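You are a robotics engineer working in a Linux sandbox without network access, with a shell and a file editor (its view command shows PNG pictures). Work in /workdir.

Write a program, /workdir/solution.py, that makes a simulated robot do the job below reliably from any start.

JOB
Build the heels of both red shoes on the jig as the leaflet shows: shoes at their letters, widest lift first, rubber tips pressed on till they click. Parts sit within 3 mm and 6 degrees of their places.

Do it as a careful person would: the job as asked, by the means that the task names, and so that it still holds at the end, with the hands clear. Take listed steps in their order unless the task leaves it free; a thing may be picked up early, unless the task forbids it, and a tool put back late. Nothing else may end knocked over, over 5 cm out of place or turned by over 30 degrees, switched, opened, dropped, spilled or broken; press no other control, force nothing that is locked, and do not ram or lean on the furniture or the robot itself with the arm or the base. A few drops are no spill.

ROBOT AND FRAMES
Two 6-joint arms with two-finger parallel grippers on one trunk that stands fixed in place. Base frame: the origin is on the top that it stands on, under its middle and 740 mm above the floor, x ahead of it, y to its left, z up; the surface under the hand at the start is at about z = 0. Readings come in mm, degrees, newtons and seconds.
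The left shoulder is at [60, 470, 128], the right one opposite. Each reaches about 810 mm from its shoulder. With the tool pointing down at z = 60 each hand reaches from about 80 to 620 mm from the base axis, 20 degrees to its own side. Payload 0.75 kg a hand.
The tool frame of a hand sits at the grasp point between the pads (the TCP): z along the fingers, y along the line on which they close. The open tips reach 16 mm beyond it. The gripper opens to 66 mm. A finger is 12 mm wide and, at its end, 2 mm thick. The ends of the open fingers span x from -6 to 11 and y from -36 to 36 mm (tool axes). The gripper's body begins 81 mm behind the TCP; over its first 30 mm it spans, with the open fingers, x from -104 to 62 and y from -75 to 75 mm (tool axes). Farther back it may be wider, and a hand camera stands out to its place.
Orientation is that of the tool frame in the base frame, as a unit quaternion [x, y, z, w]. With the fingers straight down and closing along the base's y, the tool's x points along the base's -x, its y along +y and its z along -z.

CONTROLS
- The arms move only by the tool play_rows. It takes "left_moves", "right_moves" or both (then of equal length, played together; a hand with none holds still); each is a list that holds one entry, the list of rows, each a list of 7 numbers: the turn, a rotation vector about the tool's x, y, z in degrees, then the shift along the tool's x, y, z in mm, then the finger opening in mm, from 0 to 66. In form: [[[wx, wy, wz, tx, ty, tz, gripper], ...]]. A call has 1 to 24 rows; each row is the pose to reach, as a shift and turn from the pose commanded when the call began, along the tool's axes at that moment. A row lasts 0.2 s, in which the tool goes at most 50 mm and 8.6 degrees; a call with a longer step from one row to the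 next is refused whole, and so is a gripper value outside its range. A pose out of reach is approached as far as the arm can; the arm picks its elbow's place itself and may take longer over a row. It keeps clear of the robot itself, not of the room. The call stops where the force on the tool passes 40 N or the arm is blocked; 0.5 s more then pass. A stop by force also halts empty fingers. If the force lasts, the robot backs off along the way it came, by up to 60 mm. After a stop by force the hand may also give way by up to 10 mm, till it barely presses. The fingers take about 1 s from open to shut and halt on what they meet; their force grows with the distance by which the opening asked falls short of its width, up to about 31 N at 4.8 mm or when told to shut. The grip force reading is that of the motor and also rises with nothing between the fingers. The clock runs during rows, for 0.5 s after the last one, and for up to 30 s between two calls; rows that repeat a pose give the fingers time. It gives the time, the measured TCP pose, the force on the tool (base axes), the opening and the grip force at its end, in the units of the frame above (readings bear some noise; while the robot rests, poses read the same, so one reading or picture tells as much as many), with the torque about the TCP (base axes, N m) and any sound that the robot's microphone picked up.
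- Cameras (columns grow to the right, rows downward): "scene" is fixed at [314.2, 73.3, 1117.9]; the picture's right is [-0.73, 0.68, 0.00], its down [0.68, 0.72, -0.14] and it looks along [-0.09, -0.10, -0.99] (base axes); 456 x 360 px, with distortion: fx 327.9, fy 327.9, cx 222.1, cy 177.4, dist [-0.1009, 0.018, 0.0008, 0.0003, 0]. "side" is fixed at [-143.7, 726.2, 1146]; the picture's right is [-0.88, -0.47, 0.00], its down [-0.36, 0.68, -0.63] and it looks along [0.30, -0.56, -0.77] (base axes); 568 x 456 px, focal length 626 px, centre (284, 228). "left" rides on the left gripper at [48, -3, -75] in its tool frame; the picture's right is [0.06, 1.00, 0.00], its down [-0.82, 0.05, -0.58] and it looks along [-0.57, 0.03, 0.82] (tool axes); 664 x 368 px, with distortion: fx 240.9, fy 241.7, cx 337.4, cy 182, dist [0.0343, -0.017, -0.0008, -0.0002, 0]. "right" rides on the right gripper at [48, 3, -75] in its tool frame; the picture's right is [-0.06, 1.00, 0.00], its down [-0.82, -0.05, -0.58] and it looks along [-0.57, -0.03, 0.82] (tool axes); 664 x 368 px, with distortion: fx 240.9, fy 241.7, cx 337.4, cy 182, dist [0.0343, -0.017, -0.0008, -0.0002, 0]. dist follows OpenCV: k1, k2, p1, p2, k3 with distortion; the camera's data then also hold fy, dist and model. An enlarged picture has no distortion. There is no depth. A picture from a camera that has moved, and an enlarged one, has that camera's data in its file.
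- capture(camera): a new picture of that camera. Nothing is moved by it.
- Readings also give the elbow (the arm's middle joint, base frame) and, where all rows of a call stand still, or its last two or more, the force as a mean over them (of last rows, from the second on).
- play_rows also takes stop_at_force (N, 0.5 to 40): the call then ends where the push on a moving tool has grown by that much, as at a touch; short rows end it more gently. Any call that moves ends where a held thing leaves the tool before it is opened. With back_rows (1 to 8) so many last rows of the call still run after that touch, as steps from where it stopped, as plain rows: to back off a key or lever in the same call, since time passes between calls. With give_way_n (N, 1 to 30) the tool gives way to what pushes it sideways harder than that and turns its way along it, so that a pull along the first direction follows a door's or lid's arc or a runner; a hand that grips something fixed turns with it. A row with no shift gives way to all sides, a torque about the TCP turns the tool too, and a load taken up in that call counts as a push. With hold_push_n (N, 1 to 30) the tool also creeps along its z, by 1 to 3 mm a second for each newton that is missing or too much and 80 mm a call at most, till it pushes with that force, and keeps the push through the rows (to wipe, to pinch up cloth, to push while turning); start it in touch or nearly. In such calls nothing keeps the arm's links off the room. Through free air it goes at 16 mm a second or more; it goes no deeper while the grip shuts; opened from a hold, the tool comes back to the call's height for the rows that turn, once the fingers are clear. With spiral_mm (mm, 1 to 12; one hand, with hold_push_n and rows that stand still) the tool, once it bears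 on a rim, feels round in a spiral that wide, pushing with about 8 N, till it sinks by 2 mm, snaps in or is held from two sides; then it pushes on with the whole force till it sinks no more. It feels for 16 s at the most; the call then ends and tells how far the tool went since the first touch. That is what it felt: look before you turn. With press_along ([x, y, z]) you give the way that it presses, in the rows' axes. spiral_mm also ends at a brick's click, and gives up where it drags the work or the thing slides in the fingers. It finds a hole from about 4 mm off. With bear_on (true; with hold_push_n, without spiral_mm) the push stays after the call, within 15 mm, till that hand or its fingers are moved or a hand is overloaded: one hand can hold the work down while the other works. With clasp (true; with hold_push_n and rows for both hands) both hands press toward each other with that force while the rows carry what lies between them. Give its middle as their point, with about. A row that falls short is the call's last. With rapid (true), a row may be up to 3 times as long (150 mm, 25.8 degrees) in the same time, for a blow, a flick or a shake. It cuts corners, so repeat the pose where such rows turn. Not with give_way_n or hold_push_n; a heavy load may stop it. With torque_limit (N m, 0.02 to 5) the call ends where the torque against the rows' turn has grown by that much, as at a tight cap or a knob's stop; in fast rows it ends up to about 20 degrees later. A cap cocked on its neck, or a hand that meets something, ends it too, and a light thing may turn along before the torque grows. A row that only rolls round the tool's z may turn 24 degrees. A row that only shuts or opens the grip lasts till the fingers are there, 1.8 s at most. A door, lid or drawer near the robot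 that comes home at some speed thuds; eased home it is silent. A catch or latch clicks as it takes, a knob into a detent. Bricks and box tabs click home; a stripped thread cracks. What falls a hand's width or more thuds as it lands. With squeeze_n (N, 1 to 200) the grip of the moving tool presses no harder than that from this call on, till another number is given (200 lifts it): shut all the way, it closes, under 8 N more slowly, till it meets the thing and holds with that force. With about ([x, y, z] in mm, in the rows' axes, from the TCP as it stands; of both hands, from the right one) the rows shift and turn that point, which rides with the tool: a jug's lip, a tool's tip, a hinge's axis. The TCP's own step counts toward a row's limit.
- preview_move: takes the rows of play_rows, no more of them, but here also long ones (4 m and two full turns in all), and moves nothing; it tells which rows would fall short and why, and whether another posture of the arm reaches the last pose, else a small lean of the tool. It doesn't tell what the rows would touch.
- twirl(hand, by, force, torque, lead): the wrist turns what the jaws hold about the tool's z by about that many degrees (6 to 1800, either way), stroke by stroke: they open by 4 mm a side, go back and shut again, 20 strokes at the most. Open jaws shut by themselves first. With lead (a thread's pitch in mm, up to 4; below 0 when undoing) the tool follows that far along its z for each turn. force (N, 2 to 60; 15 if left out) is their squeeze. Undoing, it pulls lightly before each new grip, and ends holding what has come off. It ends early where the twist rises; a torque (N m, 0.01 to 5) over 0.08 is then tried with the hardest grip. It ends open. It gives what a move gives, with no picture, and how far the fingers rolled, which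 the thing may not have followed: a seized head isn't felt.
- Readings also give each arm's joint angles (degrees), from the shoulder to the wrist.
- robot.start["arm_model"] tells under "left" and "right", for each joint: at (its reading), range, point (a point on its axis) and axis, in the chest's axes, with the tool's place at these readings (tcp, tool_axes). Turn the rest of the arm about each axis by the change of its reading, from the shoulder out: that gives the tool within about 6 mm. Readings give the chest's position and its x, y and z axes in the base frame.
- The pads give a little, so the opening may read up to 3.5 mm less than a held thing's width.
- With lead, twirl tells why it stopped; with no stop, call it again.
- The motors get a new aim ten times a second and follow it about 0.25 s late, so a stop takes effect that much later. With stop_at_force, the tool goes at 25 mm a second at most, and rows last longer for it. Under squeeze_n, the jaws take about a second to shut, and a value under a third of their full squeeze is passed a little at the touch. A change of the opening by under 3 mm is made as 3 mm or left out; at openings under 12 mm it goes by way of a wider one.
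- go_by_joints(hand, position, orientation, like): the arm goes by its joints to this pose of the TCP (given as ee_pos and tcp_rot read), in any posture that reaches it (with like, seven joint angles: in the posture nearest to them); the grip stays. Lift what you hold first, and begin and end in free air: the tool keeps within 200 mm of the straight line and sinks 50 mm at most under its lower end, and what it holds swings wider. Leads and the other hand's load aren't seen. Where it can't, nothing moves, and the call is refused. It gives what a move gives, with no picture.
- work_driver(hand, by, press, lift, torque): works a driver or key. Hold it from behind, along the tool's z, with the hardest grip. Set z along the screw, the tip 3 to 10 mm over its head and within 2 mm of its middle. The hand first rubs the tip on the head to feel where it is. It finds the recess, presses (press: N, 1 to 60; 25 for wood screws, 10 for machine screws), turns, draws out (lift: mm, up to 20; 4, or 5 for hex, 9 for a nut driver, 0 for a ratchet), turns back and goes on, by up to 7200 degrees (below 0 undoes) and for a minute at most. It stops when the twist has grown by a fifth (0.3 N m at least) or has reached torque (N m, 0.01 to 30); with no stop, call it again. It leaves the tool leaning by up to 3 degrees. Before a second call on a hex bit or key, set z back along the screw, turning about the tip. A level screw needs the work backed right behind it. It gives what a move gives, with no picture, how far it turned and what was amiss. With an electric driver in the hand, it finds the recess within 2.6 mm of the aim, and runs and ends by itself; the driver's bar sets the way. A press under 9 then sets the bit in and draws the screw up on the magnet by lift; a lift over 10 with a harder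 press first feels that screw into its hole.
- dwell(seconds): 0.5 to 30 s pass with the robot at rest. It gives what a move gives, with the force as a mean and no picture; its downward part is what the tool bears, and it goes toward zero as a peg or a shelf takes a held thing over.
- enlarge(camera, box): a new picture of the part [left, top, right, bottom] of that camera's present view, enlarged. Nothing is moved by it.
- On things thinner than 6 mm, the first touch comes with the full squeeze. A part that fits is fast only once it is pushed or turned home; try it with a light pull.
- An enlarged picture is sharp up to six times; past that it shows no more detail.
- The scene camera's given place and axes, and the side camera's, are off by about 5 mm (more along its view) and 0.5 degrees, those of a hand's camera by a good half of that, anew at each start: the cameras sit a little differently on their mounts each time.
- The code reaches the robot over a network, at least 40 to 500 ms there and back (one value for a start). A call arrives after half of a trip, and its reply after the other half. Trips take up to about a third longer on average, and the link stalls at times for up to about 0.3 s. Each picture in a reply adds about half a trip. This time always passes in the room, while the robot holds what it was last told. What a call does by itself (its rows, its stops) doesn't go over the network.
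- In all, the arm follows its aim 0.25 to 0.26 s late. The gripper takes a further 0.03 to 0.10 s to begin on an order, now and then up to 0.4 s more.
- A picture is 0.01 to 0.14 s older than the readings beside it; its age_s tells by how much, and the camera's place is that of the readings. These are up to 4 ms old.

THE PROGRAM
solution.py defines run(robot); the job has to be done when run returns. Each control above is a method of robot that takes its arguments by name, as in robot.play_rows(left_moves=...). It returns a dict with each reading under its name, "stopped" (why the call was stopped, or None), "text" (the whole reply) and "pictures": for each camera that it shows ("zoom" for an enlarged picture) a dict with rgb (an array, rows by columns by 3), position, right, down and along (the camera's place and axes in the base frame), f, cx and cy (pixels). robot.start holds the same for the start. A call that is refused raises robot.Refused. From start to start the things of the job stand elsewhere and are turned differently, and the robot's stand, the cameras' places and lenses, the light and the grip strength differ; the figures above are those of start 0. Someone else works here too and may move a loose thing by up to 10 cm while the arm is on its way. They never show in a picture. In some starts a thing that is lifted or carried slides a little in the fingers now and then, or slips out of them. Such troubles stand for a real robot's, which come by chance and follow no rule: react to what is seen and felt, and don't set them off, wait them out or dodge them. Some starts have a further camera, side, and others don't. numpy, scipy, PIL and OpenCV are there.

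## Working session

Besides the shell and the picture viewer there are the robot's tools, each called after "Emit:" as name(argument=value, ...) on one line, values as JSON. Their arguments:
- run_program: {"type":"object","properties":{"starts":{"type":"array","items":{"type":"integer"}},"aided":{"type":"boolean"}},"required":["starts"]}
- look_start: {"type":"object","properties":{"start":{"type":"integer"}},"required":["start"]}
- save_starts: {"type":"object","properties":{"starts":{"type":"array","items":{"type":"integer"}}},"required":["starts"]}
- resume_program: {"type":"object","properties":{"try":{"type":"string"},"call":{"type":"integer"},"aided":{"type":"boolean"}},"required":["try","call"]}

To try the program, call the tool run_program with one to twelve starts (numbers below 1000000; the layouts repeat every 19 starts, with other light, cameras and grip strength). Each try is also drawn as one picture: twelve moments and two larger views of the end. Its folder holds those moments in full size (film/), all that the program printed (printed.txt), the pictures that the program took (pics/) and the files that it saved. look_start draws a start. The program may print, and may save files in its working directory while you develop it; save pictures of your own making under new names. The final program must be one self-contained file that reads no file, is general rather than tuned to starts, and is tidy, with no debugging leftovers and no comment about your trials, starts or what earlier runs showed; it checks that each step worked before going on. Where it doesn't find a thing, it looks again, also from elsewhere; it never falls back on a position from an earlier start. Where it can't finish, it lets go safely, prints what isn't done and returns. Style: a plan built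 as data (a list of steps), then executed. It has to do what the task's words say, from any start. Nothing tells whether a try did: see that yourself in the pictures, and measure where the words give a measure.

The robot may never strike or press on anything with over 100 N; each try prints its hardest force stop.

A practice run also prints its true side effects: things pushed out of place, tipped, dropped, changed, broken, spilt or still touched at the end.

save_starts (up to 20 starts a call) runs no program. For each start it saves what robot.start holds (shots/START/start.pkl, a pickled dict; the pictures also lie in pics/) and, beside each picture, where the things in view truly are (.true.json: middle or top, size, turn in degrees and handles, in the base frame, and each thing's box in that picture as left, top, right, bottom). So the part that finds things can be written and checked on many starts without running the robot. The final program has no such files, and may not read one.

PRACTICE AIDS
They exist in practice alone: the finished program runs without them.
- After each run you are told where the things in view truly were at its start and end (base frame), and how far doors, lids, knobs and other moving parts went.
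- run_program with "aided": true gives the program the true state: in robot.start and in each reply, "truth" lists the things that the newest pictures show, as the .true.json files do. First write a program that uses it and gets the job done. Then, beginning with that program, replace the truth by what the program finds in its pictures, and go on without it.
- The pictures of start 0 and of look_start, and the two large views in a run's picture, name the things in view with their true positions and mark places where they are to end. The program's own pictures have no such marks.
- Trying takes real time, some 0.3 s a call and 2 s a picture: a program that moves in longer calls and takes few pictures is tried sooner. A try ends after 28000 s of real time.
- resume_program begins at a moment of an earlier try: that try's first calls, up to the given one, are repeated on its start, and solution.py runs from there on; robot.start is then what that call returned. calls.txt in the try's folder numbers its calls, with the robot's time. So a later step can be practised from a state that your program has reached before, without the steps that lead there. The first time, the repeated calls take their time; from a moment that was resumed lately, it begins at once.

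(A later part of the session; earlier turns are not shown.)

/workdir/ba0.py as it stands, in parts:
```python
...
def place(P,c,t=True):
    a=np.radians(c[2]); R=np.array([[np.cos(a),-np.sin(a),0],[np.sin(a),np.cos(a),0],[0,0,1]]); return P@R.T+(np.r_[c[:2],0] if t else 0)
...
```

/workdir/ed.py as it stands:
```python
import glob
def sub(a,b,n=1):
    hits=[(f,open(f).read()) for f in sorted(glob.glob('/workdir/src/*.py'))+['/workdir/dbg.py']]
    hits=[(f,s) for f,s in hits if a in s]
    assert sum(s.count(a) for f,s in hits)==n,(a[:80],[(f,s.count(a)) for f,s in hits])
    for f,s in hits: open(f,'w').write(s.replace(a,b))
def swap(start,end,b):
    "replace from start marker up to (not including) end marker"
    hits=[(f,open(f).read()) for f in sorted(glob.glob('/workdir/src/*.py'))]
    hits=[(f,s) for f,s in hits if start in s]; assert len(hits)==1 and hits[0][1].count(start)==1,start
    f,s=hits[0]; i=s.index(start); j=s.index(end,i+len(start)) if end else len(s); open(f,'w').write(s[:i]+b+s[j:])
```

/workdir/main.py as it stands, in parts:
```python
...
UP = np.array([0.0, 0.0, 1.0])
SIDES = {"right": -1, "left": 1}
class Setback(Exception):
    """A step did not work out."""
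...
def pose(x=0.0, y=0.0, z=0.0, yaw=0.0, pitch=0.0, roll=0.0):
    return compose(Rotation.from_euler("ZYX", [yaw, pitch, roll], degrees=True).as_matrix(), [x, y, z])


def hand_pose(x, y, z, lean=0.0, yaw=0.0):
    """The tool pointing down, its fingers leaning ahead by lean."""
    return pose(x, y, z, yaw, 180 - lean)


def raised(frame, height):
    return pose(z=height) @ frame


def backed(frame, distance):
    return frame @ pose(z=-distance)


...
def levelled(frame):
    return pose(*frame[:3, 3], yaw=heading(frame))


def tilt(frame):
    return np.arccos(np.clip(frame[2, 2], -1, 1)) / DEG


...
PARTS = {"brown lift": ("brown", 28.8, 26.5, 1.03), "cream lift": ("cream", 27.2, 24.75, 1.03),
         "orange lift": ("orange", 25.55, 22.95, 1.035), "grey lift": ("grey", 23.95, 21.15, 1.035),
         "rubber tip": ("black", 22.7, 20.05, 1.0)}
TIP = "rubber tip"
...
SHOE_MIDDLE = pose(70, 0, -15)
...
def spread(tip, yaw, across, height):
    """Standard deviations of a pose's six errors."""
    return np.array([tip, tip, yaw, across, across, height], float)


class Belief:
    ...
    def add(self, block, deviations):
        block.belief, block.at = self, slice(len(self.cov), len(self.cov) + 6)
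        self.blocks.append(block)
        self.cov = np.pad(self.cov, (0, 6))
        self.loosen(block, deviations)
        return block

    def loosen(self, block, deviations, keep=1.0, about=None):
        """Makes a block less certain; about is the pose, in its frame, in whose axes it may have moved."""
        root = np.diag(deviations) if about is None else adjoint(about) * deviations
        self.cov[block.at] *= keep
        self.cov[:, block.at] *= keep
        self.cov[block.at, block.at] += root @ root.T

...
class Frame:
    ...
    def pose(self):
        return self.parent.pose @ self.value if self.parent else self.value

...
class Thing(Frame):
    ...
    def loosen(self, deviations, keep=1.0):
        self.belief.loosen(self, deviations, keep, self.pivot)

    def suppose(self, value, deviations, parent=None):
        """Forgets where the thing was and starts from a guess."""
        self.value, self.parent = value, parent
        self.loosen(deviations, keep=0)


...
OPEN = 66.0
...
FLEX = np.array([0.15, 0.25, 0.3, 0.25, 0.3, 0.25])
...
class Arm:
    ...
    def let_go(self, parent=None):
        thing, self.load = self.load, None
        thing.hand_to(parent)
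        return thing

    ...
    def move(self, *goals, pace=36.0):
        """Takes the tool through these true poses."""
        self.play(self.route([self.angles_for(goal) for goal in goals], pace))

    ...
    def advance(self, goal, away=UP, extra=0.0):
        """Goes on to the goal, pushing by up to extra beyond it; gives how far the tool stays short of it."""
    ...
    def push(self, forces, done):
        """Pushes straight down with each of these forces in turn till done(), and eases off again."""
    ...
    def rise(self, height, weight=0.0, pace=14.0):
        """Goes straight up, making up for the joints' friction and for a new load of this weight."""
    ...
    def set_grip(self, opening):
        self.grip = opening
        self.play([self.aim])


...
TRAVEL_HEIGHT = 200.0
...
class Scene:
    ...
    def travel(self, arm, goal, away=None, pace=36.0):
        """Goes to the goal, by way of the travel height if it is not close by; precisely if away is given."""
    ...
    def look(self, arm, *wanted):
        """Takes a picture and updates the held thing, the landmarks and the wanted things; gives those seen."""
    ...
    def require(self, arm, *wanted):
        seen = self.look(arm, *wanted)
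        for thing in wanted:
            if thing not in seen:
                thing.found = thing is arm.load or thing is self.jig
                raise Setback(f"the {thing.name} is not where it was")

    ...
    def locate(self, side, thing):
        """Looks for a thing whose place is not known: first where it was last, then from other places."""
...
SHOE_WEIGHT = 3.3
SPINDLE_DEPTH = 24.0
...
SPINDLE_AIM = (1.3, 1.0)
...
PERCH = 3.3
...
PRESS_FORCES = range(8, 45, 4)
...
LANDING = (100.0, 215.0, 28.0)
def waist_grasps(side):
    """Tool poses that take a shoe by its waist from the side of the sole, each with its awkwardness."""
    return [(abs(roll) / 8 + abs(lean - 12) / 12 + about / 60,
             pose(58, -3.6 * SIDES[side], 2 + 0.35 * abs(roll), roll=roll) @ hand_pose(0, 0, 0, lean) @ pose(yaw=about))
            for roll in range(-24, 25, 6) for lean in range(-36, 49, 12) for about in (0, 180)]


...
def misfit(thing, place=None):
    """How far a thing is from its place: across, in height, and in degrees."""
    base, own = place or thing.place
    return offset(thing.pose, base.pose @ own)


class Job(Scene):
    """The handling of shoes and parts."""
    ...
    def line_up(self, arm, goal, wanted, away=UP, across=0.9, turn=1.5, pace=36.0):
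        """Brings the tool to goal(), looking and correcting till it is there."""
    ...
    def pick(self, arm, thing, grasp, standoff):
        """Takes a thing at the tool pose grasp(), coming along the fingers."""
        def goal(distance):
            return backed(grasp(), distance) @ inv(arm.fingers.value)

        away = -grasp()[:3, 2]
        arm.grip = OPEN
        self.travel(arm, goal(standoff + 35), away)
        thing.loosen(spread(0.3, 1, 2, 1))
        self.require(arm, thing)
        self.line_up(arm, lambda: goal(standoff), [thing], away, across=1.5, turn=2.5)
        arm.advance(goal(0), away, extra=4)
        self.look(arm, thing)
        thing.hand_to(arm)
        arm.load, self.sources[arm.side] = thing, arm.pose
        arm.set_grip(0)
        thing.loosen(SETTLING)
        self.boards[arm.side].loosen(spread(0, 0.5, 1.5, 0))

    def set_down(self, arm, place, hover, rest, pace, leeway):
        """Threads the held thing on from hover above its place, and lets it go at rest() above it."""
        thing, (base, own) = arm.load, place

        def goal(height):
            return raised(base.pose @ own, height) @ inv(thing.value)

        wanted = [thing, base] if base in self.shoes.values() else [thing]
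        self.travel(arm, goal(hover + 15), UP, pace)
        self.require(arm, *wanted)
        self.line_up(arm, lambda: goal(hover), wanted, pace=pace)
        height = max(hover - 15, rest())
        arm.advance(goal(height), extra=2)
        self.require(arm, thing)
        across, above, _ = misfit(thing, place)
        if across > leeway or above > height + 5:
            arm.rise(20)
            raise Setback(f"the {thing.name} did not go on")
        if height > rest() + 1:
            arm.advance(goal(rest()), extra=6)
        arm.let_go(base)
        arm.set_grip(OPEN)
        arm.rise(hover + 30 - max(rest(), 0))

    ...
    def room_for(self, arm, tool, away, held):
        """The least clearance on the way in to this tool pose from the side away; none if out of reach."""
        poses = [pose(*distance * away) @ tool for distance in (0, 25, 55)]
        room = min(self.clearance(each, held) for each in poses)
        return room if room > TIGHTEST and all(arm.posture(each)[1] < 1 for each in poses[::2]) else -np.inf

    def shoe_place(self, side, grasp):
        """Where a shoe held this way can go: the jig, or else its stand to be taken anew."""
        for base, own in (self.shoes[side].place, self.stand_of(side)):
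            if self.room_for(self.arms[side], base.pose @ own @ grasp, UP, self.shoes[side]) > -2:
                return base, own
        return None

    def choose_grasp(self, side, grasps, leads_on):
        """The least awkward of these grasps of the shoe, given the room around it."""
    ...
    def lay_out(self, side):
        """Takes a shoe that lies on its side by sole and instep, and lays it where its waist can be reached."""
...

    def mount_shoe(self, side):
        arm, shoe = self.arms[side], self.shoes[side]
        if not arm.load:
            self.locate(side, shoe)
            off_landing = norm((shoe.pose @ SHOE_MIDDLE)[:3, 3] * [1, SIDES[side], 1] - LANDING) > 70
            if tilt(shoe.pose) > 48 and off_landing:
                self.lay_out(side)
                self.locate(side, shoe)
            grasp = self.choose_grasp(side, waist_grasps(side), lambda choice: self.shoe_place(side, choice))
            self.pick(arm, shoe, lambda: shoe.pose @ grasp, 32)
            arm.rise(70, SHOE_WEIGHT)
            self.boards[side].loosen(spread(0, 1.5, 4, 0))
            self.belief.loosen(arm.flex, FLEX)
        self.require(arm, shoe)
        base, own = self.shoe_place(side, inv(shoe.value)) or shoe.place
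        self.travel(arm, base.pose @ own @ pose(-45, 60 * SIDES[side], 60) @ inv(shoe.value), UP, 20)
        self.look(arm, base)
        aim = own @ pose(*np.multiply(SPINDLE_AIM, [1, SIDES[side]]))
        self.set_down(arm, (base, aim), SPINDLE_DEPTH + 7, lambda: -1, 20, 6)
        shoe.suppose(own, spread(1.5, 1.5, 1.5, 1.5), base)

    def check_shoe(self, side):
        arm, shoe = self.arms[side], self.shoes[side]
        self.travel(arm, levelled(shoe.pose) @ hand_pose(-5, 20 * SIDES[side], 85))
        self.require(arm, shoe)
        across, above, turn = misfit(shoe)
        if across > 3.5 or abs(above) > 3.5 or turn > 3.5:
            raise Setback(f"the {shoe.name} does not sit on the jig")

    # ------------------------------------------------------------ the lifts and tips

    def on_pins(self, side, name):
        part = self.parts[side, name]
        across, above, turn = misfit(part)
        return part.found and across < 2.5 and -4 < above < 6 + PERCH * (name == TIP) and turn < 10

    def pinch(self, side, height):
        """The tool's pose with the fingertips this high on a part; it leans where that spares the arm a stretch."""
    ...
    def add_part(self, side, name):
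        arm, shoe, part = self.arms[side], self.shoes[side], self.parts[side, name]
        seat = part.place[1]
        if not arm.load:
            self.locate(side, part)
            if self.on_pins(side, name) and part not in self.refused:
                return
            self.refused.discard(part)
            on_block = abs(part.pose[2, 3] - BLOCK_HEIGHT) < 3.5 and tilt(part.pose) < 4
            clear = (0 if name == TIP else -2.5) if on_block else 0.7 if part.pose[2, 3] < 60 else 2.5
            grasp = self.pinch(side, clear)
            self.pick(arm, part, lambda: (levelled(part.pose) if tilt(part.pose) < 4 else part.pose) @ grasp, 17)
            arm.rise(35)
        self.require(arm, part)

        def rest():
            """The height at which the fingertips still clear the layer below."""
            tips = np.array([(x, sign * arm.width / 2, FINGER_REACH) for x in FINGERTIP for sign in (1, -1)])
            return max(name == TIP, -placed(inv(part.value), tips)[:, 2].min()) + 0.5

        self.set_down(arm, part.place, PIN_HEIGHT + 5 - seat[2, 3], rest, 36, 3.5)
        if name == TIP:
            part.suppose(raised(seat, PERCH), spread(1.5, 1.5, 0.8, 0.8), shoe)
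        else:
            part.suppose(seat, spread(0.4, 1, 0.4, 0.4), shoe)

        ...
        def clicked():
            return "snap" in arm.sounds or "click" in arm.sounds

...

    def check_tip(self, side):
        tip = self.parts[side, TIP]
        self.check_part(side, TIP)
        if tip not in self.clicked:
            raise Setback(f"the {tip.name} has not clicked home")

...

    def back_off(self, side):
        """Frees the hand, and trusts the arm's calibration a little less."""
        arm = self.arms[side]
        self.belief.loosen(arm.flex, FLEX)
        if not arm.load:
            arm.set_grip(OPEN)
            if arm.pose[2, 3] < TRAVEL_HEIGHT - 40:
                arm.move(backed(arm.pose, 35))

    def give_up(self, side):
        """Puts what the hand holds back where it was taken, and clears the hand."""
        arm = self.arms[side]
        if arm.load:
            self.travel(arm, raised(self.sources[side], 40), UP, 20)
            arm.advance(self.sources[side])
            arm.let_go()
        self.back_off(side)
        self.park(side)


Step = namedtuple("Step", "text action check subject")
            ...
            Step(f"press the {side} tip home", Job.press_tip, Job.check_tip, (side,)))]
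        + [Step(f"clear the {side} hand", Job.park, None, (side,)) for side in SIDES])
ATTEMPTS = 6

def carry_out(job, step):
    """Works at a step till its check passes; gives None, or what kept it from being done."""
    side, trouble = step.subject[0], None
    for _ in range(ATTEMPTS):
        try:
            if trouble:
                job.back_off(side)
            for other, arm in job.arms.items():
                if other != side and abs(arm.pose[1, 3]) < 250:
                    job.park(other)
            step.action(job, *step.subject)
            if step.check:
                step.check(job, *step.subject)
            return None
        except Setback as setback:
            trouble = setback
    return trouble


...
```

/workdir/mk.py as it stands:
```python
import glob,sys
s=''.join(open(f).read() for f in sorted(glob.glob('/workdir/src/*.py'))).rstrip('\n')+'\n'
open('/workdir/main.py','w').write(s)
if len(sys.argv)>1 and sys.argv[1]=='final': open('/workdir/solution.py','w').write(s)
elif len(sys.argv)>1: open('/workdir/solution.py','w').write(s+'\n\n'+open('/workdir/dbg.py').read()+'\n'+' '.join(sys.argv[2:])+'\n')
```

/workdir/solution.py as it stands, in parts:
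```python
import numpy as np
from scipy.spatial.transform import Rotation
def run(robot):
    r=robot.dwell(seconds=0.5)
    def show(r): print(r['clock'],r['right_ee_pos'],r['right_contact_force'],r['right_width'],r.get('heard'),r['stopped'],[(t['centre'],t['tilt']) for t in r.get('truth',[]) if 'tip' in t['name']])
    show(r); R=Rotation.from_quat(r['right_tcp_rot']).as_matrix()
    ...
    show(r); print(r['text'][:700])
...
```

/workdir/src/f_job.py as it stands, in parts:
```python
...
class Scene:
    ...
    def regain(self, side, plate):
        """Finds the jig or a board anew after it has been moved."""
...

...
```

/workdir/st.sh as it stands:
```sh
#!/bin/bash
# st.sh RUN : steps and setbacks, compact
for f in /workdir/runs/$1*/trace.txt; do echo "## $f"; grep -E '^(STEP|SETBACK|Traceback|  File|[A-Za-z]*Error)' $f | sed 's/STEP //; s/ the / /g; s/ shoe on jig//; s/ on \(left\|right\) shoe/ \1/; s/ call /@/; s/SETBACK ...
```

```bash
cd /workdir && python - <<'E'
from ed import *
swap('''        wanted = [thing, base] if base in self.shoes.values() else [thing]
''','''        arm.let_go(base)
''','''        def verify(height):
            self.require(arm, thing)
            across, above, _ = misfit(thing, place)
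            if across > leeway or above > height + 5:
                arm.rise(max(hover - above, 0) + 10)
                raise Setback(f"the {thing.name} did not go on")

        wanted = [thing] if thing.landmark else [thing, base]
        self.travel(arm, goal(hover + 15), UP, pace)
        self.require(arm, *wanted)
        self.line_up(arm, lambda: goal(hover), wanted, pace=pace)
        threaded = max(hover - 15, rest())
        arm.advance(goal(threaded), extra=2)
        verify(threaded)
        if threaded > rest() + 1:
            arm.advance(goal(rest()), extra=6)
            if thing.landmark:
                verify(rest() + 3)
''')
sub("for distance in (0, 25, 55)]","for distance in (0, 25, 50)]")
swap('    def mount_shoe(self, side):','    # ------------------------------------------------------------ the lifts and tips','''    def on_jig(self, side):
        shoe = self.shoes[side]
        return shoe.found and max(np.abs(misfit(shoe))) < 3

    def mount_shoe(self, side):
        arm, shoe = self.arms[side], self.shoes[side]
        if not arm.load:
            self.locate(side, shoe)
            if self.on_jig(side):
                return
            off_landing = norm((shoe.pose @ SHOE_MIDDLE)[:3, 3] * [1, SIDES[side], 1] - LANDING) > 70
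            if tilt(shoe.pose) > 48 and off_landing:
                self.lay_out(side)
                self.locate(side, shoe)
            grasp = self.choose_grasp(side, waist_grasps(side), lambda choice: self.shoe_place(side, choice))
            self.pick(arm, shoe, lambda: shoe.pose @ grasp, 32)
            arm.rise(70, SHOE_WEIGHT)
            self.boards[side].loosen(spread(0, 1.5, 4, 0))
            self.belief.loosen(arm.flex, FLEX)
        self.require(arm, shoe)
        base, own = self.shoe_place(side, inv(shoe.value)) or shoe.place
        self.travel(arm, base.pose @ own @ pose(-95, 110 * SIDES[side], 60) @ inv(shoe.value), UP, 20)
        if base not in self.look(arm, base):
            self.regain(side, base)
            raise Setback(f"the {base.name} was not where it had been")
        arm.move(raised(base.pose @ own, 55) @ inv(shoe.value), pace=20)
        aim = own @ pose(*np.multiply(SPINDLE_AIM, [1, SIDES[side]]))
        self.set_down(arm, (base, aim), SPINDLE_DEPTH + 7, lambda: -1, 20, 6)
        shoe.suppose(own, spread(1.5, 1.5, 1.5, 1.5), base)

    def check_shoe(self, side):
        """Looks at the shoe from above and, if that leaves doubt, from the side."""
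        arm, shoe = self.arms[side], self.shoes[side]
        for aside in (20, 70):
            self.travel(arm, levelled(shoe.pose) @ hand_pose(-15, aside * SIDES[side], 85, lean=5))
            shoe.found = shoe in self.look(arm, shoe)
            if self.on_jig(side):
                return
        raise Setback(f"the {shoe.name} does not sit on the jig")

''')
sub('''        return part.found and across < 2.5 and -4 < above < 6 + PERCH * (name == TIP) and turn < 10
''','''        widest, highest = (1.9, PERCH + 2.7) if name == TIP else (2.5, 6)
        return part.found and across < widest and -4 < above < highest and turn < 10
''')
sub('''            self.pick(arm, part, lambda: (levelled(part.pose) if tilt(part.pose) < 4 else part.pose) @ grasp, 17)
''','''            self.pick(arm, part, lambda: (levelled(part.pose) if tilt(part.pose) < 4 else part.pose) @ grasp, 17,
                      widest=2 * PARTS[name][2] + 1.9)
''')
swap('''        arm.set_grip(0)
        self.line_up(arm, lambda: goal(6), [])''','    def check_tip','''        arm.set_grip(0)
        self.line_up(arm, lambda: goal(6), [])
        arm.sounds = ""
        self.refused.add(tip)
        try:
            arm.advance(goal(-1.5))
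            arm.push(PRESS_FORCES, lambda: clicked() or arm.force[2] > 31)
        finally:
            if clicked():
                self.clicked.add(tip)
                self.refused.discard(tip)
            shoe.loosen(spread(1, 1, 0.5, 0.3))
            tip.suppose(raised(tip.place[1], PERCH * (not clicked())), spread(1, 1, 0.6, 1), shoe)
        arm.rise(40)
        arm.set_grip(OPEN)

''')
swap('    def back_off(self, side):','    def give_up','''    def back_off(self, side):
        """Frees the hand, and trusts the arm's calibration a little less."""
        arm = self.arms[side]
        self.belief.loosen(arm.flex, FLEX)
        if not arm.load:
            if arm.pose[2, 3] < TRAVEL_HEIGHT - 20:
                arm.move(backed(arm.pose, 35))
            arm.set_grip(OPEN)

    def recover(self, side):
        """Gets ready for another attempt; a shoe that has gone out of sight may have moved with the jig."""
        shoe = self.shoes[side]
        self.back_off(side)
        if shoe.parent is self.jig and not shoe.found:
            self.regain(side, self.jig)
            self.look(self.arms[side], shoe)

''')
sub('''            if trouble:
                job.back_off(side)
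''','''            if trouble:
                job.recover(side)
''')
sub('''        + [Step(f"clear the {side} hand", Job.park, None, (side,)) for side in SIDES])
ATTEMPTS''','''        + [Step(f"make sure of the {side} shoe", Job.mount_shoe, Job.check_shoe, (side,)) for side in reversed(SIDES)]
        + [Step(f"clear the {side} hand", Job.park, None, (side,)) for side in SIDES])
ATTEMPTS''')
E
python mk.py dev; python -c "import main"; python -m pyflakes main.py 2>/dev/null | head
```

```text
(no output)
```

Emit:
run_program(starts=[30,24,21,20,23,27,35,37], aided=true)

```text
start 30: the program ran to its end; ended at 714 s after 356 calls; force stops 0; side effects: none; picture: runs/021_start30/film.png
truly, at the start (base frame, mm): heeling jig middle [330.0, 75.0, 59.0], turned -90.0 degrees; left red shoe middle [329.0, 279.0, 73.0], turned -5.0 degrees; brown heel lift middle [336.0, 378.0, 20.0], turned -5.0 degrees; cream heel lift middle [251.0, 386.0, 20.0], turned -5.0 degrees; orange heel lift middle [421.0, 371.0, 20.0], turned -5.0 degrees; grey heel lift middle [344.0, 460.0, 20.0], turned -5.0 degrees; right red shoe middle [340.0, -105.0, 73.0], turned 6.0 degrees; brown heel lift middle [441.0, -277.0, 20.0], turned 6.0 degrees; cream heel lift middle [356.0, -285.0, 20.0], turned 6.0 degrees; orange heel lift middle [264.0, -212.0, 20.0], turned 6.0 degrees; grey heel lift middle [348.0, -204.0, 20.0], turned 6.0 degrees; rubber heel tip middle [428.0, 452.0, 20.0], turned -5.0 degrees; rubber heel tip middle [272.0, -294.0, 20.0], turned 6.0 degrees; right heel parts board middle [349.0, -192.0, 51.0], turned -84.0 degrees; left heel parts board middle [337.0, 366.0, 51.0], turned -95.0 degrees; leaflet middle [624.0, 59.0, 133.0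], turned -96.0 degrees
truly, at the end (base frame, mm): heeling jig middle [330.0, 75.0, 59.0], turned -90.0 degrees; left red shoe middle [330.0, 128.0, 89.0], turned 0.0 degrees; brown heel lift middle [245.0, 127.0, 115.0], turned 0.0 degrees; cream heel lift middle [245.0, 127.0, 122.0], turned 0.0 degrees; orange heel lift middle [245.0, 128.0, 129.0], turned 0.0 degrees; grey heel lift middle [245.0, 128.0, 136.0], turned 0.0 degrees; right red shoe middle [330.0, 22.0, 89.0], turned 0.0 degrees; brown heel lift middle [245.0, 23.0, 115.0], turned 0.0 degrees; cream heel lift middle [245.0, 23.0, 122.0], turned 0.0 degrees; orange heel lift middle [245.0, 23.0, 129.0], turned 0.0 degrees; grey heel lift middle [245.0, 23.0, 136.0], turned 0.0 degrees; rubber heel tip middle [245.0, 127.0, 144.0], turned 0.0 degrees; rubber heel tip middle [245.0, 23.0, 144.0], turned -1.0 degrees; left heel parts board middle [336.0, 366.0, 51.0], turned -95.0 degrees; right heel parts board middle [349.0, -192.0, 51.0], turned -84.0 degrees; duster middle [264.0, 605.0, 19.0], its own corners [[333.0, 650.0, 1.0], [312.0, 576.0, 18.0], [174.0, 554.0, 1.0], [177.0, 636.0, 11.0]], 24% lying open
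Both heels are built.

start 24: the program ran to its end; ended at 824 s after 389 calls; force stops 0; side effects: none; picture: runs/021_start24/film.png
truly, at the start (base frame, mm): heeling jig middle [330.0, 75.0, 59.0], turned -90.0 degrees; left red shoe middle [338.0, 266.0, 73.0], turned -1.0 degrees; brown heel lift middle [339.0, 366.0, 20.0], turned -1.0 degrees; cream heel lift middle [254.0, 368.0, 20.0], turned -1.0 degrees; orange heel lift middle [424.0, 364.0, 20.0], turned -1.0 degrees; grey heel lift middle [341.0, 448.0, 20.0], turned -1.0 degrees; right red shoe middle [305.0, -87.0, 36.0], turned 10.0 degrees; brown heel lift middle [460.0, -279.0, 20.0], turned 3.0 degrees; cream heel lift middle [376.0, -284.0, 20.0], turned 3.0 degrees; orange heel lift middle [286.0, -207.0, 20.0], turned 3.0 degrees; grey heel lift middle [371.0, -202.0, 20.0], turned 3.0 degrees; rubber heel tip middle [426.0, 446.0, 20.0], turned -1.0 degrees; rubber heel tip middle [291.0, -288.0, 20.0], turned 3.0 degrees; right heel parts board middle [372.0, -190.0, 51.0], turned -87.0 degrees; left heel parts board middle [340.0, 354.0, 51.0], turned -91.0 degrees; leaflet middle [639.0, -2.0, 133.0], turned -89.0 degrees
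truly, at the end (base frame, mm): heeling jig middle [330.0, 75.0, 59.0], turned -90.0 degrees; left red shoe middle [330.0, 128.0, 89.0], turned 0.0 degrees; brown heel lift middle [245.0, 128.0, 115.0], turned 1.0 degrees; cream heel lift middle [245.0, 128.0, 122.0], turned -1.0 degrees; orange heel lift middle [245.0, 128.0, 129.0], turned 0.0 degrees; grey heel lift middle [245.0, 127.0, 136.0], turned 0.0 degrees; right red shoe middle [330.0, 22.0, 89.0], turned 0.0 degrees; brown heel lift middle [244.0, 23.0, 115.0], turned 0.0 degrees; cream heel lift middle [244.0, 23.0, 122.0], turned 0.0 degrees; orange heel lift middle [245.0, 23.0, 129.0], turned 0.0 degrees; grey heel lift middle [245.0, 23.0, 136.0], turned 0.0 degrees; rubber heel tip middle [245.0, 127.0, 144.0], turned 0.0 degrees; rubber heel tip middle [245.0, 23.0, 144.0], turned 0.0 degrees; left heel parts board middle [341.0, 353.0, 51.0], turned -91.0 degrees; right heel parts board middle [372.0, -190.0, 51.0], turned -87.0 degrees; duster middle [264.0, 605.0, 19.0], its own corners [[333.0, 650.0, 1.0], [312.0, 576.0, 18.0], [174.0, 554.0, 1.0], [177.0, 636.0, 11.0]], 24% lying open
Both heels are built.

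start 21: the program ran to its end; ended at 832 s after 408 calls; force stops 0; side effects: none; picture: runs/021_start21/film.png
truly, at the start (base frame, mm): heeling jig middle [330.0, 75.0, 59.0], turned -90.0 degrees; left red shoe middle [314.0, 243.0, 67.0], turned -1.0 degrees; brown heel lift middle [338.0, 357.0, 20.0], turned 0.0 degrees; cream heel lift middle [253.0, 357.0, 20.0], turned 0.0 degrees; orange heel lift middle [423.0, 357.0, 20.0], turned 0.0 degrees; grey heel lift middle [339.0, 439.0, 20.0], turned 0.0 degrees; right red shoe middle [303.0, -77.0, 33.0], turned -147.0 degrees; brown heel lift middle [448.0, -288.0, 20.0], turned -2.0 degrees; cream heel lift middle [364.0, -285.0, 20.0], turned -2.0 degrees; orange heel lift middle [281.0, -200.0, 20.0], turned -2.0 degrees; grey heel lift middle [366.0, -203.0, 20.0], turned -2.0 degrees; rubber heel tip middle [424.0, 439.0, 20.0], turned 0.0 degrees; rubber heel tip middle [279.0, -282.0, 20.0], turned -2.0 degrees; right heel parts board middle [368.0, -191.0, 51.0], turned -92.0 degrees; left heel parts board middle [340.0, 345.0, 51.0], turned -90.0 degrees; leaflet middle [636.0, 131.0, 133.0], turned -93.0 degrees
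truly, at the end (base frame, mm): heeling jig middle [330.0, 75.0, 59.0], turned -90.0 degrees; left red shoe middle [330.0, 128.0, 89.0], turned 0.0 degrees; brown heel lift middle [245.0, 127.0, 115.0], turned 0.0 degrees; cream heel lift middle [245.0, 127.0, 122.0], turned 0.0 degrees; orange heel lift middle [245.0, 127.0, 129.0], turned 0.0 degrees; grey heel lift middle [245.0, 127.0, 136.0], turned 1.0 degrees; right red shoe middle [330.0, 22.0, 89.0], turned 0.0 degrees; brown heel lift middle [245.0, 23.0, 115.0], turned 0.0 degrees; cream heel lift middle [245.0, 23.0, 122.0], turned 0.0 degrees; orange heel lift middle [245.0, 23.0, 129.0], turned 0.0 degrees; grey heel lift middle [245.0, 22.0, 136.0], turned 0.0 degrees; rubber heel tip middle [245.0, 127.0, 144.0], turned 0.0 degrees; rubber heel tip middle [245.0, 23.0, 144.0], turned -1.0 degrees; left heel parts board middle [340.0, 345.0, 51.0], turned -90.0 degrees; right heel parts board middle [368.0, -191.0, 51.0], turned -92.0 degrees; duster middle [264.0, 605.0, 19.0], its own corners [[333.0, 650.0, 1.0], [312.0, 576.0, 18.0], [174.0, 554.0, 1.0], [177.0, 636.0, 11.0]], 24% lying open
Both heels are built.

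start 20: the program ran to its end; ended at 693 s after 365 calls; force stops 0; side effects: none; picture: runs/021_start20/film.png
truly, at the start (base frame, mm): heeling jig middle [330.0, 75.0, 59.0], turned -90.0 degrees; left red shoe middle [343.0, 246.0, 73.0], turned -2.0 degrees; brown heel lift middle [345.0, 345.0, 20.0], turned -2.0 degrees; cream heel lift middle [260.0, 349.0, 20.0], turned -2.0 degrees; orange heel lift middle [430.0, 342.0, 20.0], turned -2.0 degrees; grey heel lift middle [349.0, 427.0, 20.0], turned -2.0 degrees; right red shoe middle [327.0, -114.0, 73.0], turned 7.0 degrees; brown heel lift middle [432.0, -283.0, 20.0], turned 7.0 degrees; cream heel lift middle [348.0, -294.0, 20.0], turned 7.0 degrees; orange heel lift middle [253.0, -223.0, 20.0], turned 7.0 degrees; grey heel lift middle [338.0, -212.0, 20.0], turned 7.0 degrees; rubber heel tip middle [434.0, 424.0, 20.0], turned -2.0 degrees; rubber heel tip middle [264.0, -304.0, 20.0], turned 7.0 degrees; right heel parts board middle [338.0, -200.0, 51.0], turned -83.0 degrees; left heel parts board middle [346.0, 333.0, 51.0], turned -92.0 degrees; leaflet middle [614.0, -8.0, 133.0], turned -94.0 degrees
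truly, at the end (base frame, mm): heeling jig middle [330.0, 75.0, 59.0], turned -90.0 degrees; left red shoe middle [330.0, 128.0, 89.0], turned 0.0 degrees; brown heel lift middle [245.0, 127.0, 115.0], turned 0.0 degrees; cream heel lift middle [245.0, 127.0, 122.0], turned 0.0 degrees; orange heel lift middle [245.0, 128.0, 129.0], turned 0.0 degrees; grey heel lift middle [245.0, 127.0, 136.0], turned 0.0 degrees; right red shoe middle [330.0, 22.0, 89.0], turned 0.0 degrees; brown heel lift middle [245.0, 23.0, 115.0], turned 0.0 degrees; cream heel lift middle [245.0, 23.0, 122.0], turned 0.0 degrees; orange heel lift middle [245.0, 23.0, 129.0], turned 0.0 degrees; grey heel lift middle [245.0, 23.0, 136.0], turned 0.0 degrees; rubber heel tip middle [245.0, 127.0, 144.0], turned 0.0 degrees; rubber heel tip middle [245.0, 23.0, 144.0], turned 0.0 degrees; left heel parts board middle [346.0, 333.0, 51.0], turned -92.0 degrees; right heel parts board middle [338.0, -200.0, 51.0], turned -83.0 degrees; duster middle [264.0, 605.0, 19.0], its own corners [[333.0, 650.0, 1.0], [312.0, 576.0, 18.0], [174.0, 554.0, 1.0], [177.0, 636.0, 11.0]], 24% lying open
Both heels are built.

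start 23: the program ran to its end; ended at 648 s after 333 calls; force stops 0; side effects: none; picture: runs/021_start23/film.png
truly, at the start (base frame, mm): heeling jig middle [330.0, -25.0, 59.0], turned -90.0 degrees; left red shoe middle [336.0, 157.0, 73.0], turned -2.0 degrees; brown heel lift middle [337.0, 257.0, 20.0], turned -2.0 degrees; cream heel lift middle [252.0, 259.0, 20.0], turned -2.0 degrees; orange heel lift middle [422.0, 254.0, 20.0], turned -2.0 degrees; grey heel lift middle [340.0, 338.0, 20.0], turned -2.0 degrees; right red shoe middle [333.0, -214.0, 73.0], turned 1.0 degrees; brown heel lift middle [420.0, -394.0, 20.0], turned 1.0 degrees; cream heel lift middle [335.0, -395.0, 20.0], turned 1.0 degrees; orange heel lift middle [249.0, -315.0, 20.0], turned 1.0 degrees; grey heel lift middle [334.0, -313.0, 20.0], turned 1.0 degrees; rubber heel tip middle [425.0, 336.0, 20.0], turned -2.0 degrees; rubber heel tip middle [250.0, -397.0, 20.0], turned 1.0 degrees; duster middle [264.0, 505.0, 19.0], its own corners [[333.0, 550.0, 1.0], [312.0, 476.0, 18.0], [174.0, 454.0, 1.0], [177.0, 536.0, 11.0]], 24% lying open; lasting pin middle [492.0, 670.0, 26.0], turned -90.0 degrees; cork filler middle [425.0, 700.0, 20.0], turned -90.0 degrees
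truly, at the end (base frame, mm): heeling jig middle [330.0, -25.0, 59.0], turned -90.0 degrees; left red shoe middle [330.0, 28.0, 89.0], turned 0.0 degrees; brown heel lift middle [245.0, 27.0, 115.0], turned -2.0 degrees; cream heel lift middle [245.0, 28.0, 122.0], turned -2.0 degrees; orange heel lift middle [245.0, 27.0, 129.0], turned -2.0 degrees; grey heel lift middle [245.0, 27.0, 136.0], turned 0.0 degrees; right red shoe middle [330.0, -78.0, 89.0], turned 0.0 degrees; brown heel lift middle [245.0, -77.0, 115.0], turned 0.0 degrees; cream heel lift middle [245.0, -77.0, 122.0], turned 0.0 degrees; orange heel lift middle [245.0, -77.0, 129.0], turned 0.0 degrees; grey heel lift middle [245.0, -77.0, 136.0], turned 0.0 degrees; rubber heel tip middle [245.0, 27.0, 144.0], turned 0.0 degrees; rubber heel tip middle [245.0, -77.0, 144.0], turned 0.0 degrees; right heel parts board middle [335.0, -301.0, 51.0], turned -89.0 degrees; left heel parts board middle [339.0, 245.0, 51.0], turned -92.0 degrees; duster middle [264.0, 505.0, 19.0], its own corners [[333.0, 550.0, 1.0], [312.0, 476.0, 18.0], [174.0, 454.0, 1.0], [177.0, 536.0, 11.0]], 24% lying open
Both heels are built.

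start 27: the program ran to its end; ended at 684 s after 347 calls; force stops 0; side effects: none; picture: runs/021_start27/film.png
truly, at the start (base frame, mm): heeling jig middle [330.0, 25.0, 59.0], turned -90.0 degrees; left red shoe middle [340.0, 208.0, 73.0], turned 0.0 degrees; brown heel lift middle [338.0, 307.0, 20.0], turned 0.0 degrees; cream heel lift middle [253.0, 307.0, 20.0], turned 0.0 degrees; orange heel lift middle [423.0, 307.0, 20.0], turned 0.0 degrees; grey heel lift middle [339.0, 389.0, 20.0], turned 0.0 degrees; right red shoe middle [346.0, -142.0, 73.0], turned -2.0 degrees; brown heel lift middle [424.0, -326.0, 20.0], turned -2.0 degrees; cream heel lift middle [339.0, -323.0, 20.0], turned -2.0 degrees; orange heel lift middle [257.0, -238.0, 20.0], turned -2.0 degrees; grey heel lift middle [342.0, -241.0, 20.0], turned -2.0 degrees; rubber heel tip middle [424.0, 389.0, 20.0], turned 0.0 degrees; rubber heel tip middle [254.0, -320.0, 20.0], turned -2.0 degrees; right heel parts board middle [344.0, -229.0, 51.0], turned -92.0 degrees; leaflet middle [618.0, 92.0, 133.0], turned -94.0 degrees; left heel parts board middle [340.0, 295.0, 51.0], turned -90.0 degrees
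truly, at the end (base frame, mm): heeling jig middle [330.0, 25.0, 59.0], turned -90.0 degrees; left red shoe middle [330.0, 78.0, 89.0], turned 0.0 degrees; brown heel lift middle [245.0, 77.0, 115.0], turned -1.0 degrees; cream heel lift middle [245.0, 77.0, 122.0], turned 1.0 degrees; orange heel lift middle [245.0, 76.0, 129.0], turned 0.0 degrees; grey heel lift middle [245.0, 77.0, 136.0], turned 0.0 degrees; right red shoe middle [330.0, -27.0, 89.0], turned 0.0 degrees; brown heel lift middle [245.0, -26.0, 115.0], turned 0.0 degrees; cream heel lift middle [245.0, -27.0, 122.0], turned 0.0 degrees; orange heel lift middle [245.0, -26.0, 129.0], turned 0.0 degrees; grey heel lift middle [245.0, -26.0, 136.0], turned 0.0 degrees; rubber heel tip middle [245.0, 77.0, 144.0], turned -1.0 degrees; rubber heel tip middle [245.0, -27.0, 144.0], turned 1.0 degrees; left heel parts board middle [340.0, 295.0, 51.0], turned -90.0 degrees; right heel parts board middle [344.0, -229.0, 51.0], turned -92.0 degrees; duster middle [264.0, 555.0, 19.0], its own corners [[333.0, 600.0, 1.0], [312.0, 526.0, 18.0], [174.0, 504.0, 1.0], [177.0, 586.0, 11.0]], 24% lying open
Both heels are built.

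start 35: the program ran to its end; ended at 693 s after 371 calls; force stops 0; side effects: none; picture: runs/021_start35/film.png
truly, at the start (base frame, mm): heeling jig middle [330.0, 25.0, 59.0], turned -90.0 degrees; left red shoe middle [347.0, 225.0, 73.0], turned 3.0 degrees; brown heel lift middle [340.0, 324.0, 20.0], turned 3.0 degrees; cream heel lift middle [255.0, 319.0, 20.0], turned 3.0 degrees; orange heel lift middle [425.0, 329.0, 20.0], turned 3.0 degrees; grey heel lift middle [335.0, 406.0, 20.0], turned 3.0 degrees; right red shoe middle [340.0, -158.0, 73.0], turned 0.0 degrees; brown heel lift middle [423.0, -339.0, 20.0], turned 0.0 degrees; cream heel lift middle [338.0, -339.0, 20.0], turned 0.0 degrees; orange heel lift middle [253.0, -257.0, 20.0], turned 0.0 degrees; grey heel lift middle [339.0, -257.0, 20.0], turned 0.0 degrees; rubber heel tip middle [420.0, 411.0, 20.0], turned 3.0 degrees; rubber heel tip middle [254.0, -339.0, 20.0], turned 0.0 degrees; right heel parts board middle [340.0, -245.0, 51.0], turned -90.0 degrees; leaflet middle [605.0, -48.0, 133.0], turned -86.0 degrees; left heel parts board middle [342.0, 312.0, 51.0], turned -87.0 degrees
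truly, at the end (base frame, mm): heeling jig middle [330.0, 25.0, 59.0], turned -90.0 degrees; left red shoe middle [330.0, 78.0, 89.0], turned 0.0 degrees; brown heel lift middle [245.0, 77.0, 115.0], turned 0.0 degrees; cream heel lift middle [245.0, 77.0, 122.0], turned 0.0 degrees; orange heel lift middle [245.0, 77.0, 129.0], turned 0.0 degrees; grey heel lift middle [245.0, 77.0, 136.0], turned 0.0 degrees; right red shoe middle [330.0, -28.0, 89.0], turned 0.0 degrees; brown heel lift middle [245.0, -27.0, 115.0], turned 0.0 degrees; cream heel lift middle [245.0, -28.0, 122.0], turned 0.0 degrees; orange heel lift middle [245.0, -28.0, 129.0], turned 0.0 degrees; grey heel lift middle [245.0, -27.0, 136.0], turned 0.0 degrees; rubber heel tip middle [245.0, 77.0, 144.0], turned -1.0 degrees; rubber heel tip middle [245.0, -27.0, 144.0], turned 1.0 degrees; left heel parts board middle [342.0, 312.0, 51.0], turned -87.0 degrees; right heel parts board middle [340.0, -244.0, 51.0], turned -90.0 degrees; duster middle [264.0, 555.0, 19.0], its own corners [[333.0, 600.0, 1.0], [312.0, 526.0, 18.0], [174.0, 504.0, 1.0], [177.0, 586.0, 11.0]], 24% lying open
Both heels are built.

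start 37: the program ran to its end; ended at 731 s after 329 calls; force stops 0; side effects: none; picture: runs/021_start37/film.png
truly, at the start (base frame, mm): heeling jig middle [330.0, 75.0, 59.0], turned -90.0 degrees; left red shoe middle [326.0, 258.0, 73.0], turned -9.0 degrees; brown heel lift middle [340.0, 357.0, 20.0], turned -9.0 degrees; cream heel lift middle [256.0, 369.0, 20.0], turned -9.0 degrees; orange heel lift middle [424.0, 344.0, 20.0], turned -9.0 degrees; grey heel lift middle [353.0, 438.0, 20.0], turned -9.0 degrees; right red shoe middle [325.0, -110.0, 73.0], turned 7.0 degrees; brown heel lift middle [428.0, -281.0, 20.0], turned 7.0 degrees; cream heel lift middle [344.0, -291.0, 20.0], turned 7.0 degrees; orange heel lift middle [250.0, -219.0, 20.0], turned 7.0 degrees; grey heel lift middle [335.0, -209.0, 20.0], turned 7.0 degrees; rubber heel tip middle [437.0, 425.0, 20.0], turned -9.0 degrees; rubber heel tip middle [260.0, -300.0, 20.0], turned 7.0 degrees; right heel parts board middle [335.0, -197.0, 51.0], turned -83.0 degrees; leaflet middle [602.0, 53.0, 133.0], turned -91.0 degrees; left heel parts board middle [340.0, 344.0, 51.0], turned -99.0 degrees
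truly, at the end (base frame, mm): heeling jig middle [330.0, 75.0, 59.0], turned -90.0 degrees; left red shoe middle [330.0, 128.0, 89.0], turned 0.0 degrees; brown heel lift middle [245.0, 127.0, 115.0], turned 1.0 degrees; cream heel lift middle [245.0, 126.0, 122.0], turned 0.0 degrees; orange heel lift middle [245.0, 127.0, 129.0], turned 0.0 degrees; grey heel lift middle [245.0, 127.0, 136.0], turned 0.0 degrees; right red shoe middle [330.0, 22.0, 89.0], turned 0.0 degrees; brown heel lift middle [245.0, 23.0, 115.0], turned 0.0 degrees; cream heel lift middle [245.0, 23.0, 122.0], turned 0.0 degrees; orange heel lift middle [245.0, 23.0, 129.0], turned 0.0 degrees; grey heel lift middle [245.0, 23.0, 136.0], turned 0.0 degrees; rubber heel tip middle [245.0, 127.0, 144.0], turned -1.0 degrees; rubber heel tip middle [245.0, 23.0, 144.0], turned 0.0 degrees; left heel parts board middle [339.0, 345.0, 51.0], turned -99.0 degrees; right heel parts board middle [335.0, -197.0, 51.0], turned -84.0 degrees; duster middle [264.0, 605.0, 19.0], its own corners [[333.0, 650.0, 1.0], [312.0, 576.0, 18.0], [174.0, 554.0, 1.0], [177.0, 636.0, 11.0]], 24% lying open
Both heels are built.
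```

```bash
cd /workdir && ls && wc -l src/*.py solution.py && ./st.sh 021 | tail -120
```

```text
__pycache__
ba0.py
ba1.py
dbg.py
dev.py
e1.py
ed.py
ex1.py
ex2.py
fitfing.py
fitrest.py
fitsole.py
geo.py
lay.py
main.py
mk.py
mont.py
off.py
pics
runs
shots
solution.py
src
st.sh
start0
t1.py
t10.py
t11.py
t12.py
t13.py
t14.py
t15.py
t16.py
t17.py
t18.py
t2.py
t20.py
t21.py
t22.py
t23.py
t24.py
t25.py
t26.py
t27.py
t28.py
t29.py
t3.py
t30.py
t31.py
t32.py
t33.py
t34.py
t35.py
t36.py
t37.py
t37b.py
t38.py
t38b.py
t39.py
t4.py
t40.py
t41.py
t42.py
t5.py
t6.py
t7.py
t8.py
t9.py
tmp
tp.py
tr.sh
v.py
view.py
z.py
   133 src/a_geometry.py
   229 src/b_shapes.py
   113 src/c_belief.py
   271 src/d_vision.py
   229 src/e_arm.py
   577 src/f_job.py
  1669 solution.py
  3221 total
## /workdir/runs/021_start20/trace.txt
clear right hand@1;clear left hand@2;find things on left@3;find things on right@13;set right@23;!! right shoe did not go on@45;set right@45;set left@64;brown lift right@92;brown lift left@119;cream lift right@143;cream lift left@167;orange lift right@190;orange lift left@213;grey lift right@234;grey lift left@255;rubber tip right@277;press right tip home@296;rubber tip left@308;press left tip home@347;make sure of left shoe@358;make sure of right shoe@361;clear right hand@363;clear left hand@364;
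## /workdir/runs/021_start21/trace.txt
clear right hand@1;clear left hand@2;find things on left@3;find things on right@13;set right@23;!! right shoe does not sit on jig@82;set right@83;set left@113;brown lift right@144;brown lift left@167;cream lift right@190;cream lift left@214;orange lift right@237;orange lift left@260;grey lift right@285;grey lift left@305;rubber tip right@330;press right tip home@349;rubber tip left@361;press left tip home@390;make sure of left shoe@401;make sure of right shoe@404;clear right hand@406;clear left hand@407;
## /workdir/runs/021_start23/trace.txt
clear right hand@0;clear left hand@1;find things on left@2;find things on right@12;set right@22;set left@52;brown lift right@77;brown lift left@102;cream lift right@124;cream lift left@145;orange lift right@173;orange lift left@196;grey lift right@217;grey lift left@243;rubber tip right@267;press right tip home@286;rubber tip left@296;press left tip home@317;make sure of left shoe@326;make sure of right shoe@329;clear right hand@331;clear left hand@332;
## /workdir/runs/021_start24/trace.txt
clear right hand@1;clear left hand@2;find things on left@3;find things on right@13;set right@23;set left@62;brown lift right@94;brown lift left@122;cream lift right@151;cream lift left@172;orange lift right@196;orange lift left@219;grey lift right@244;grey lift left@266;rubber tip right@289;!! right rubber tip does not sit on pins@317;rubber tip right@318;press right tip home@342;rubber tip left@352;press left tip home@373;make sure of left shoe@382;make sure of right shoe@385;clear right hand@387;clear left hand@388;
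## /workdir/runs/021_start27/trace.txt
clear right hand@1;clear left hand@2;find things on left@3;find things on right@13;set right@23;set left@51;brown lift right@84;brown lift left@107;cream lift right@135;cream lift left@161;orange lift right@188;orange lift left@212;grey lift right@235;grey lift left@255;rubber tip right@275;press right tip home@294;rubber tip left@306;press left tip home@329;make sure of left shoe@340;make sure of right shoe@343;clear right hand@345;clear left hand@346;
## /workdir/runs/021_start30/trace.txt
clear right hand@1;clear left hand@2;find things on left@3;find things on right@13;set right@23;set left@55;brown lift right@82;brown lift left@111;cream lift right@134;cream lift left@163;orange lift right@185;orange lift left@207;grey lift right@232;grey lift left@255;rubber tip right@281;press right tip home@307;rubber tip left@317;press left tip home@338;make sure of left shoe@349;make sure of right shoe@352;clear right hand@354;clear left hand@355;
## /workdir/runs/021_start35/trace.txt
clear right hand@1;clear left hand@2;find things on left@3;find things on right@13;set right@23;set left@53;brown lift right@85;brown lift left@108;cream lift right@136;cream lift left@159;orange lift right@184;orange lift left@211;grey lift right@239;grey lift left@263;rubber tip right@284;press right tip home@313;rubber tip left@325;press left tip home@355;make sure of left shoe@364;make sure of right shoe@367;clear right hand@369;clear left hand@370;
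## /workdir/runs/021_start37/trace.txt
clear right hand@1;clear left hand@2;find things on left@3;find things on right@13;set right@23;set left@54;brown lift right@85;brown lift left@106;cream lift right@129;cream lift left@152;orange lift right@175;orange lift left@196;grey lift right@218;grey lift left@239;rubber tip right@259;press right tip home@282;rubber tip left@292;press left tip home@313;make sure of left shoe@322;make sure of right shoe@325;clear right hand@327;clear left hand@328;
```

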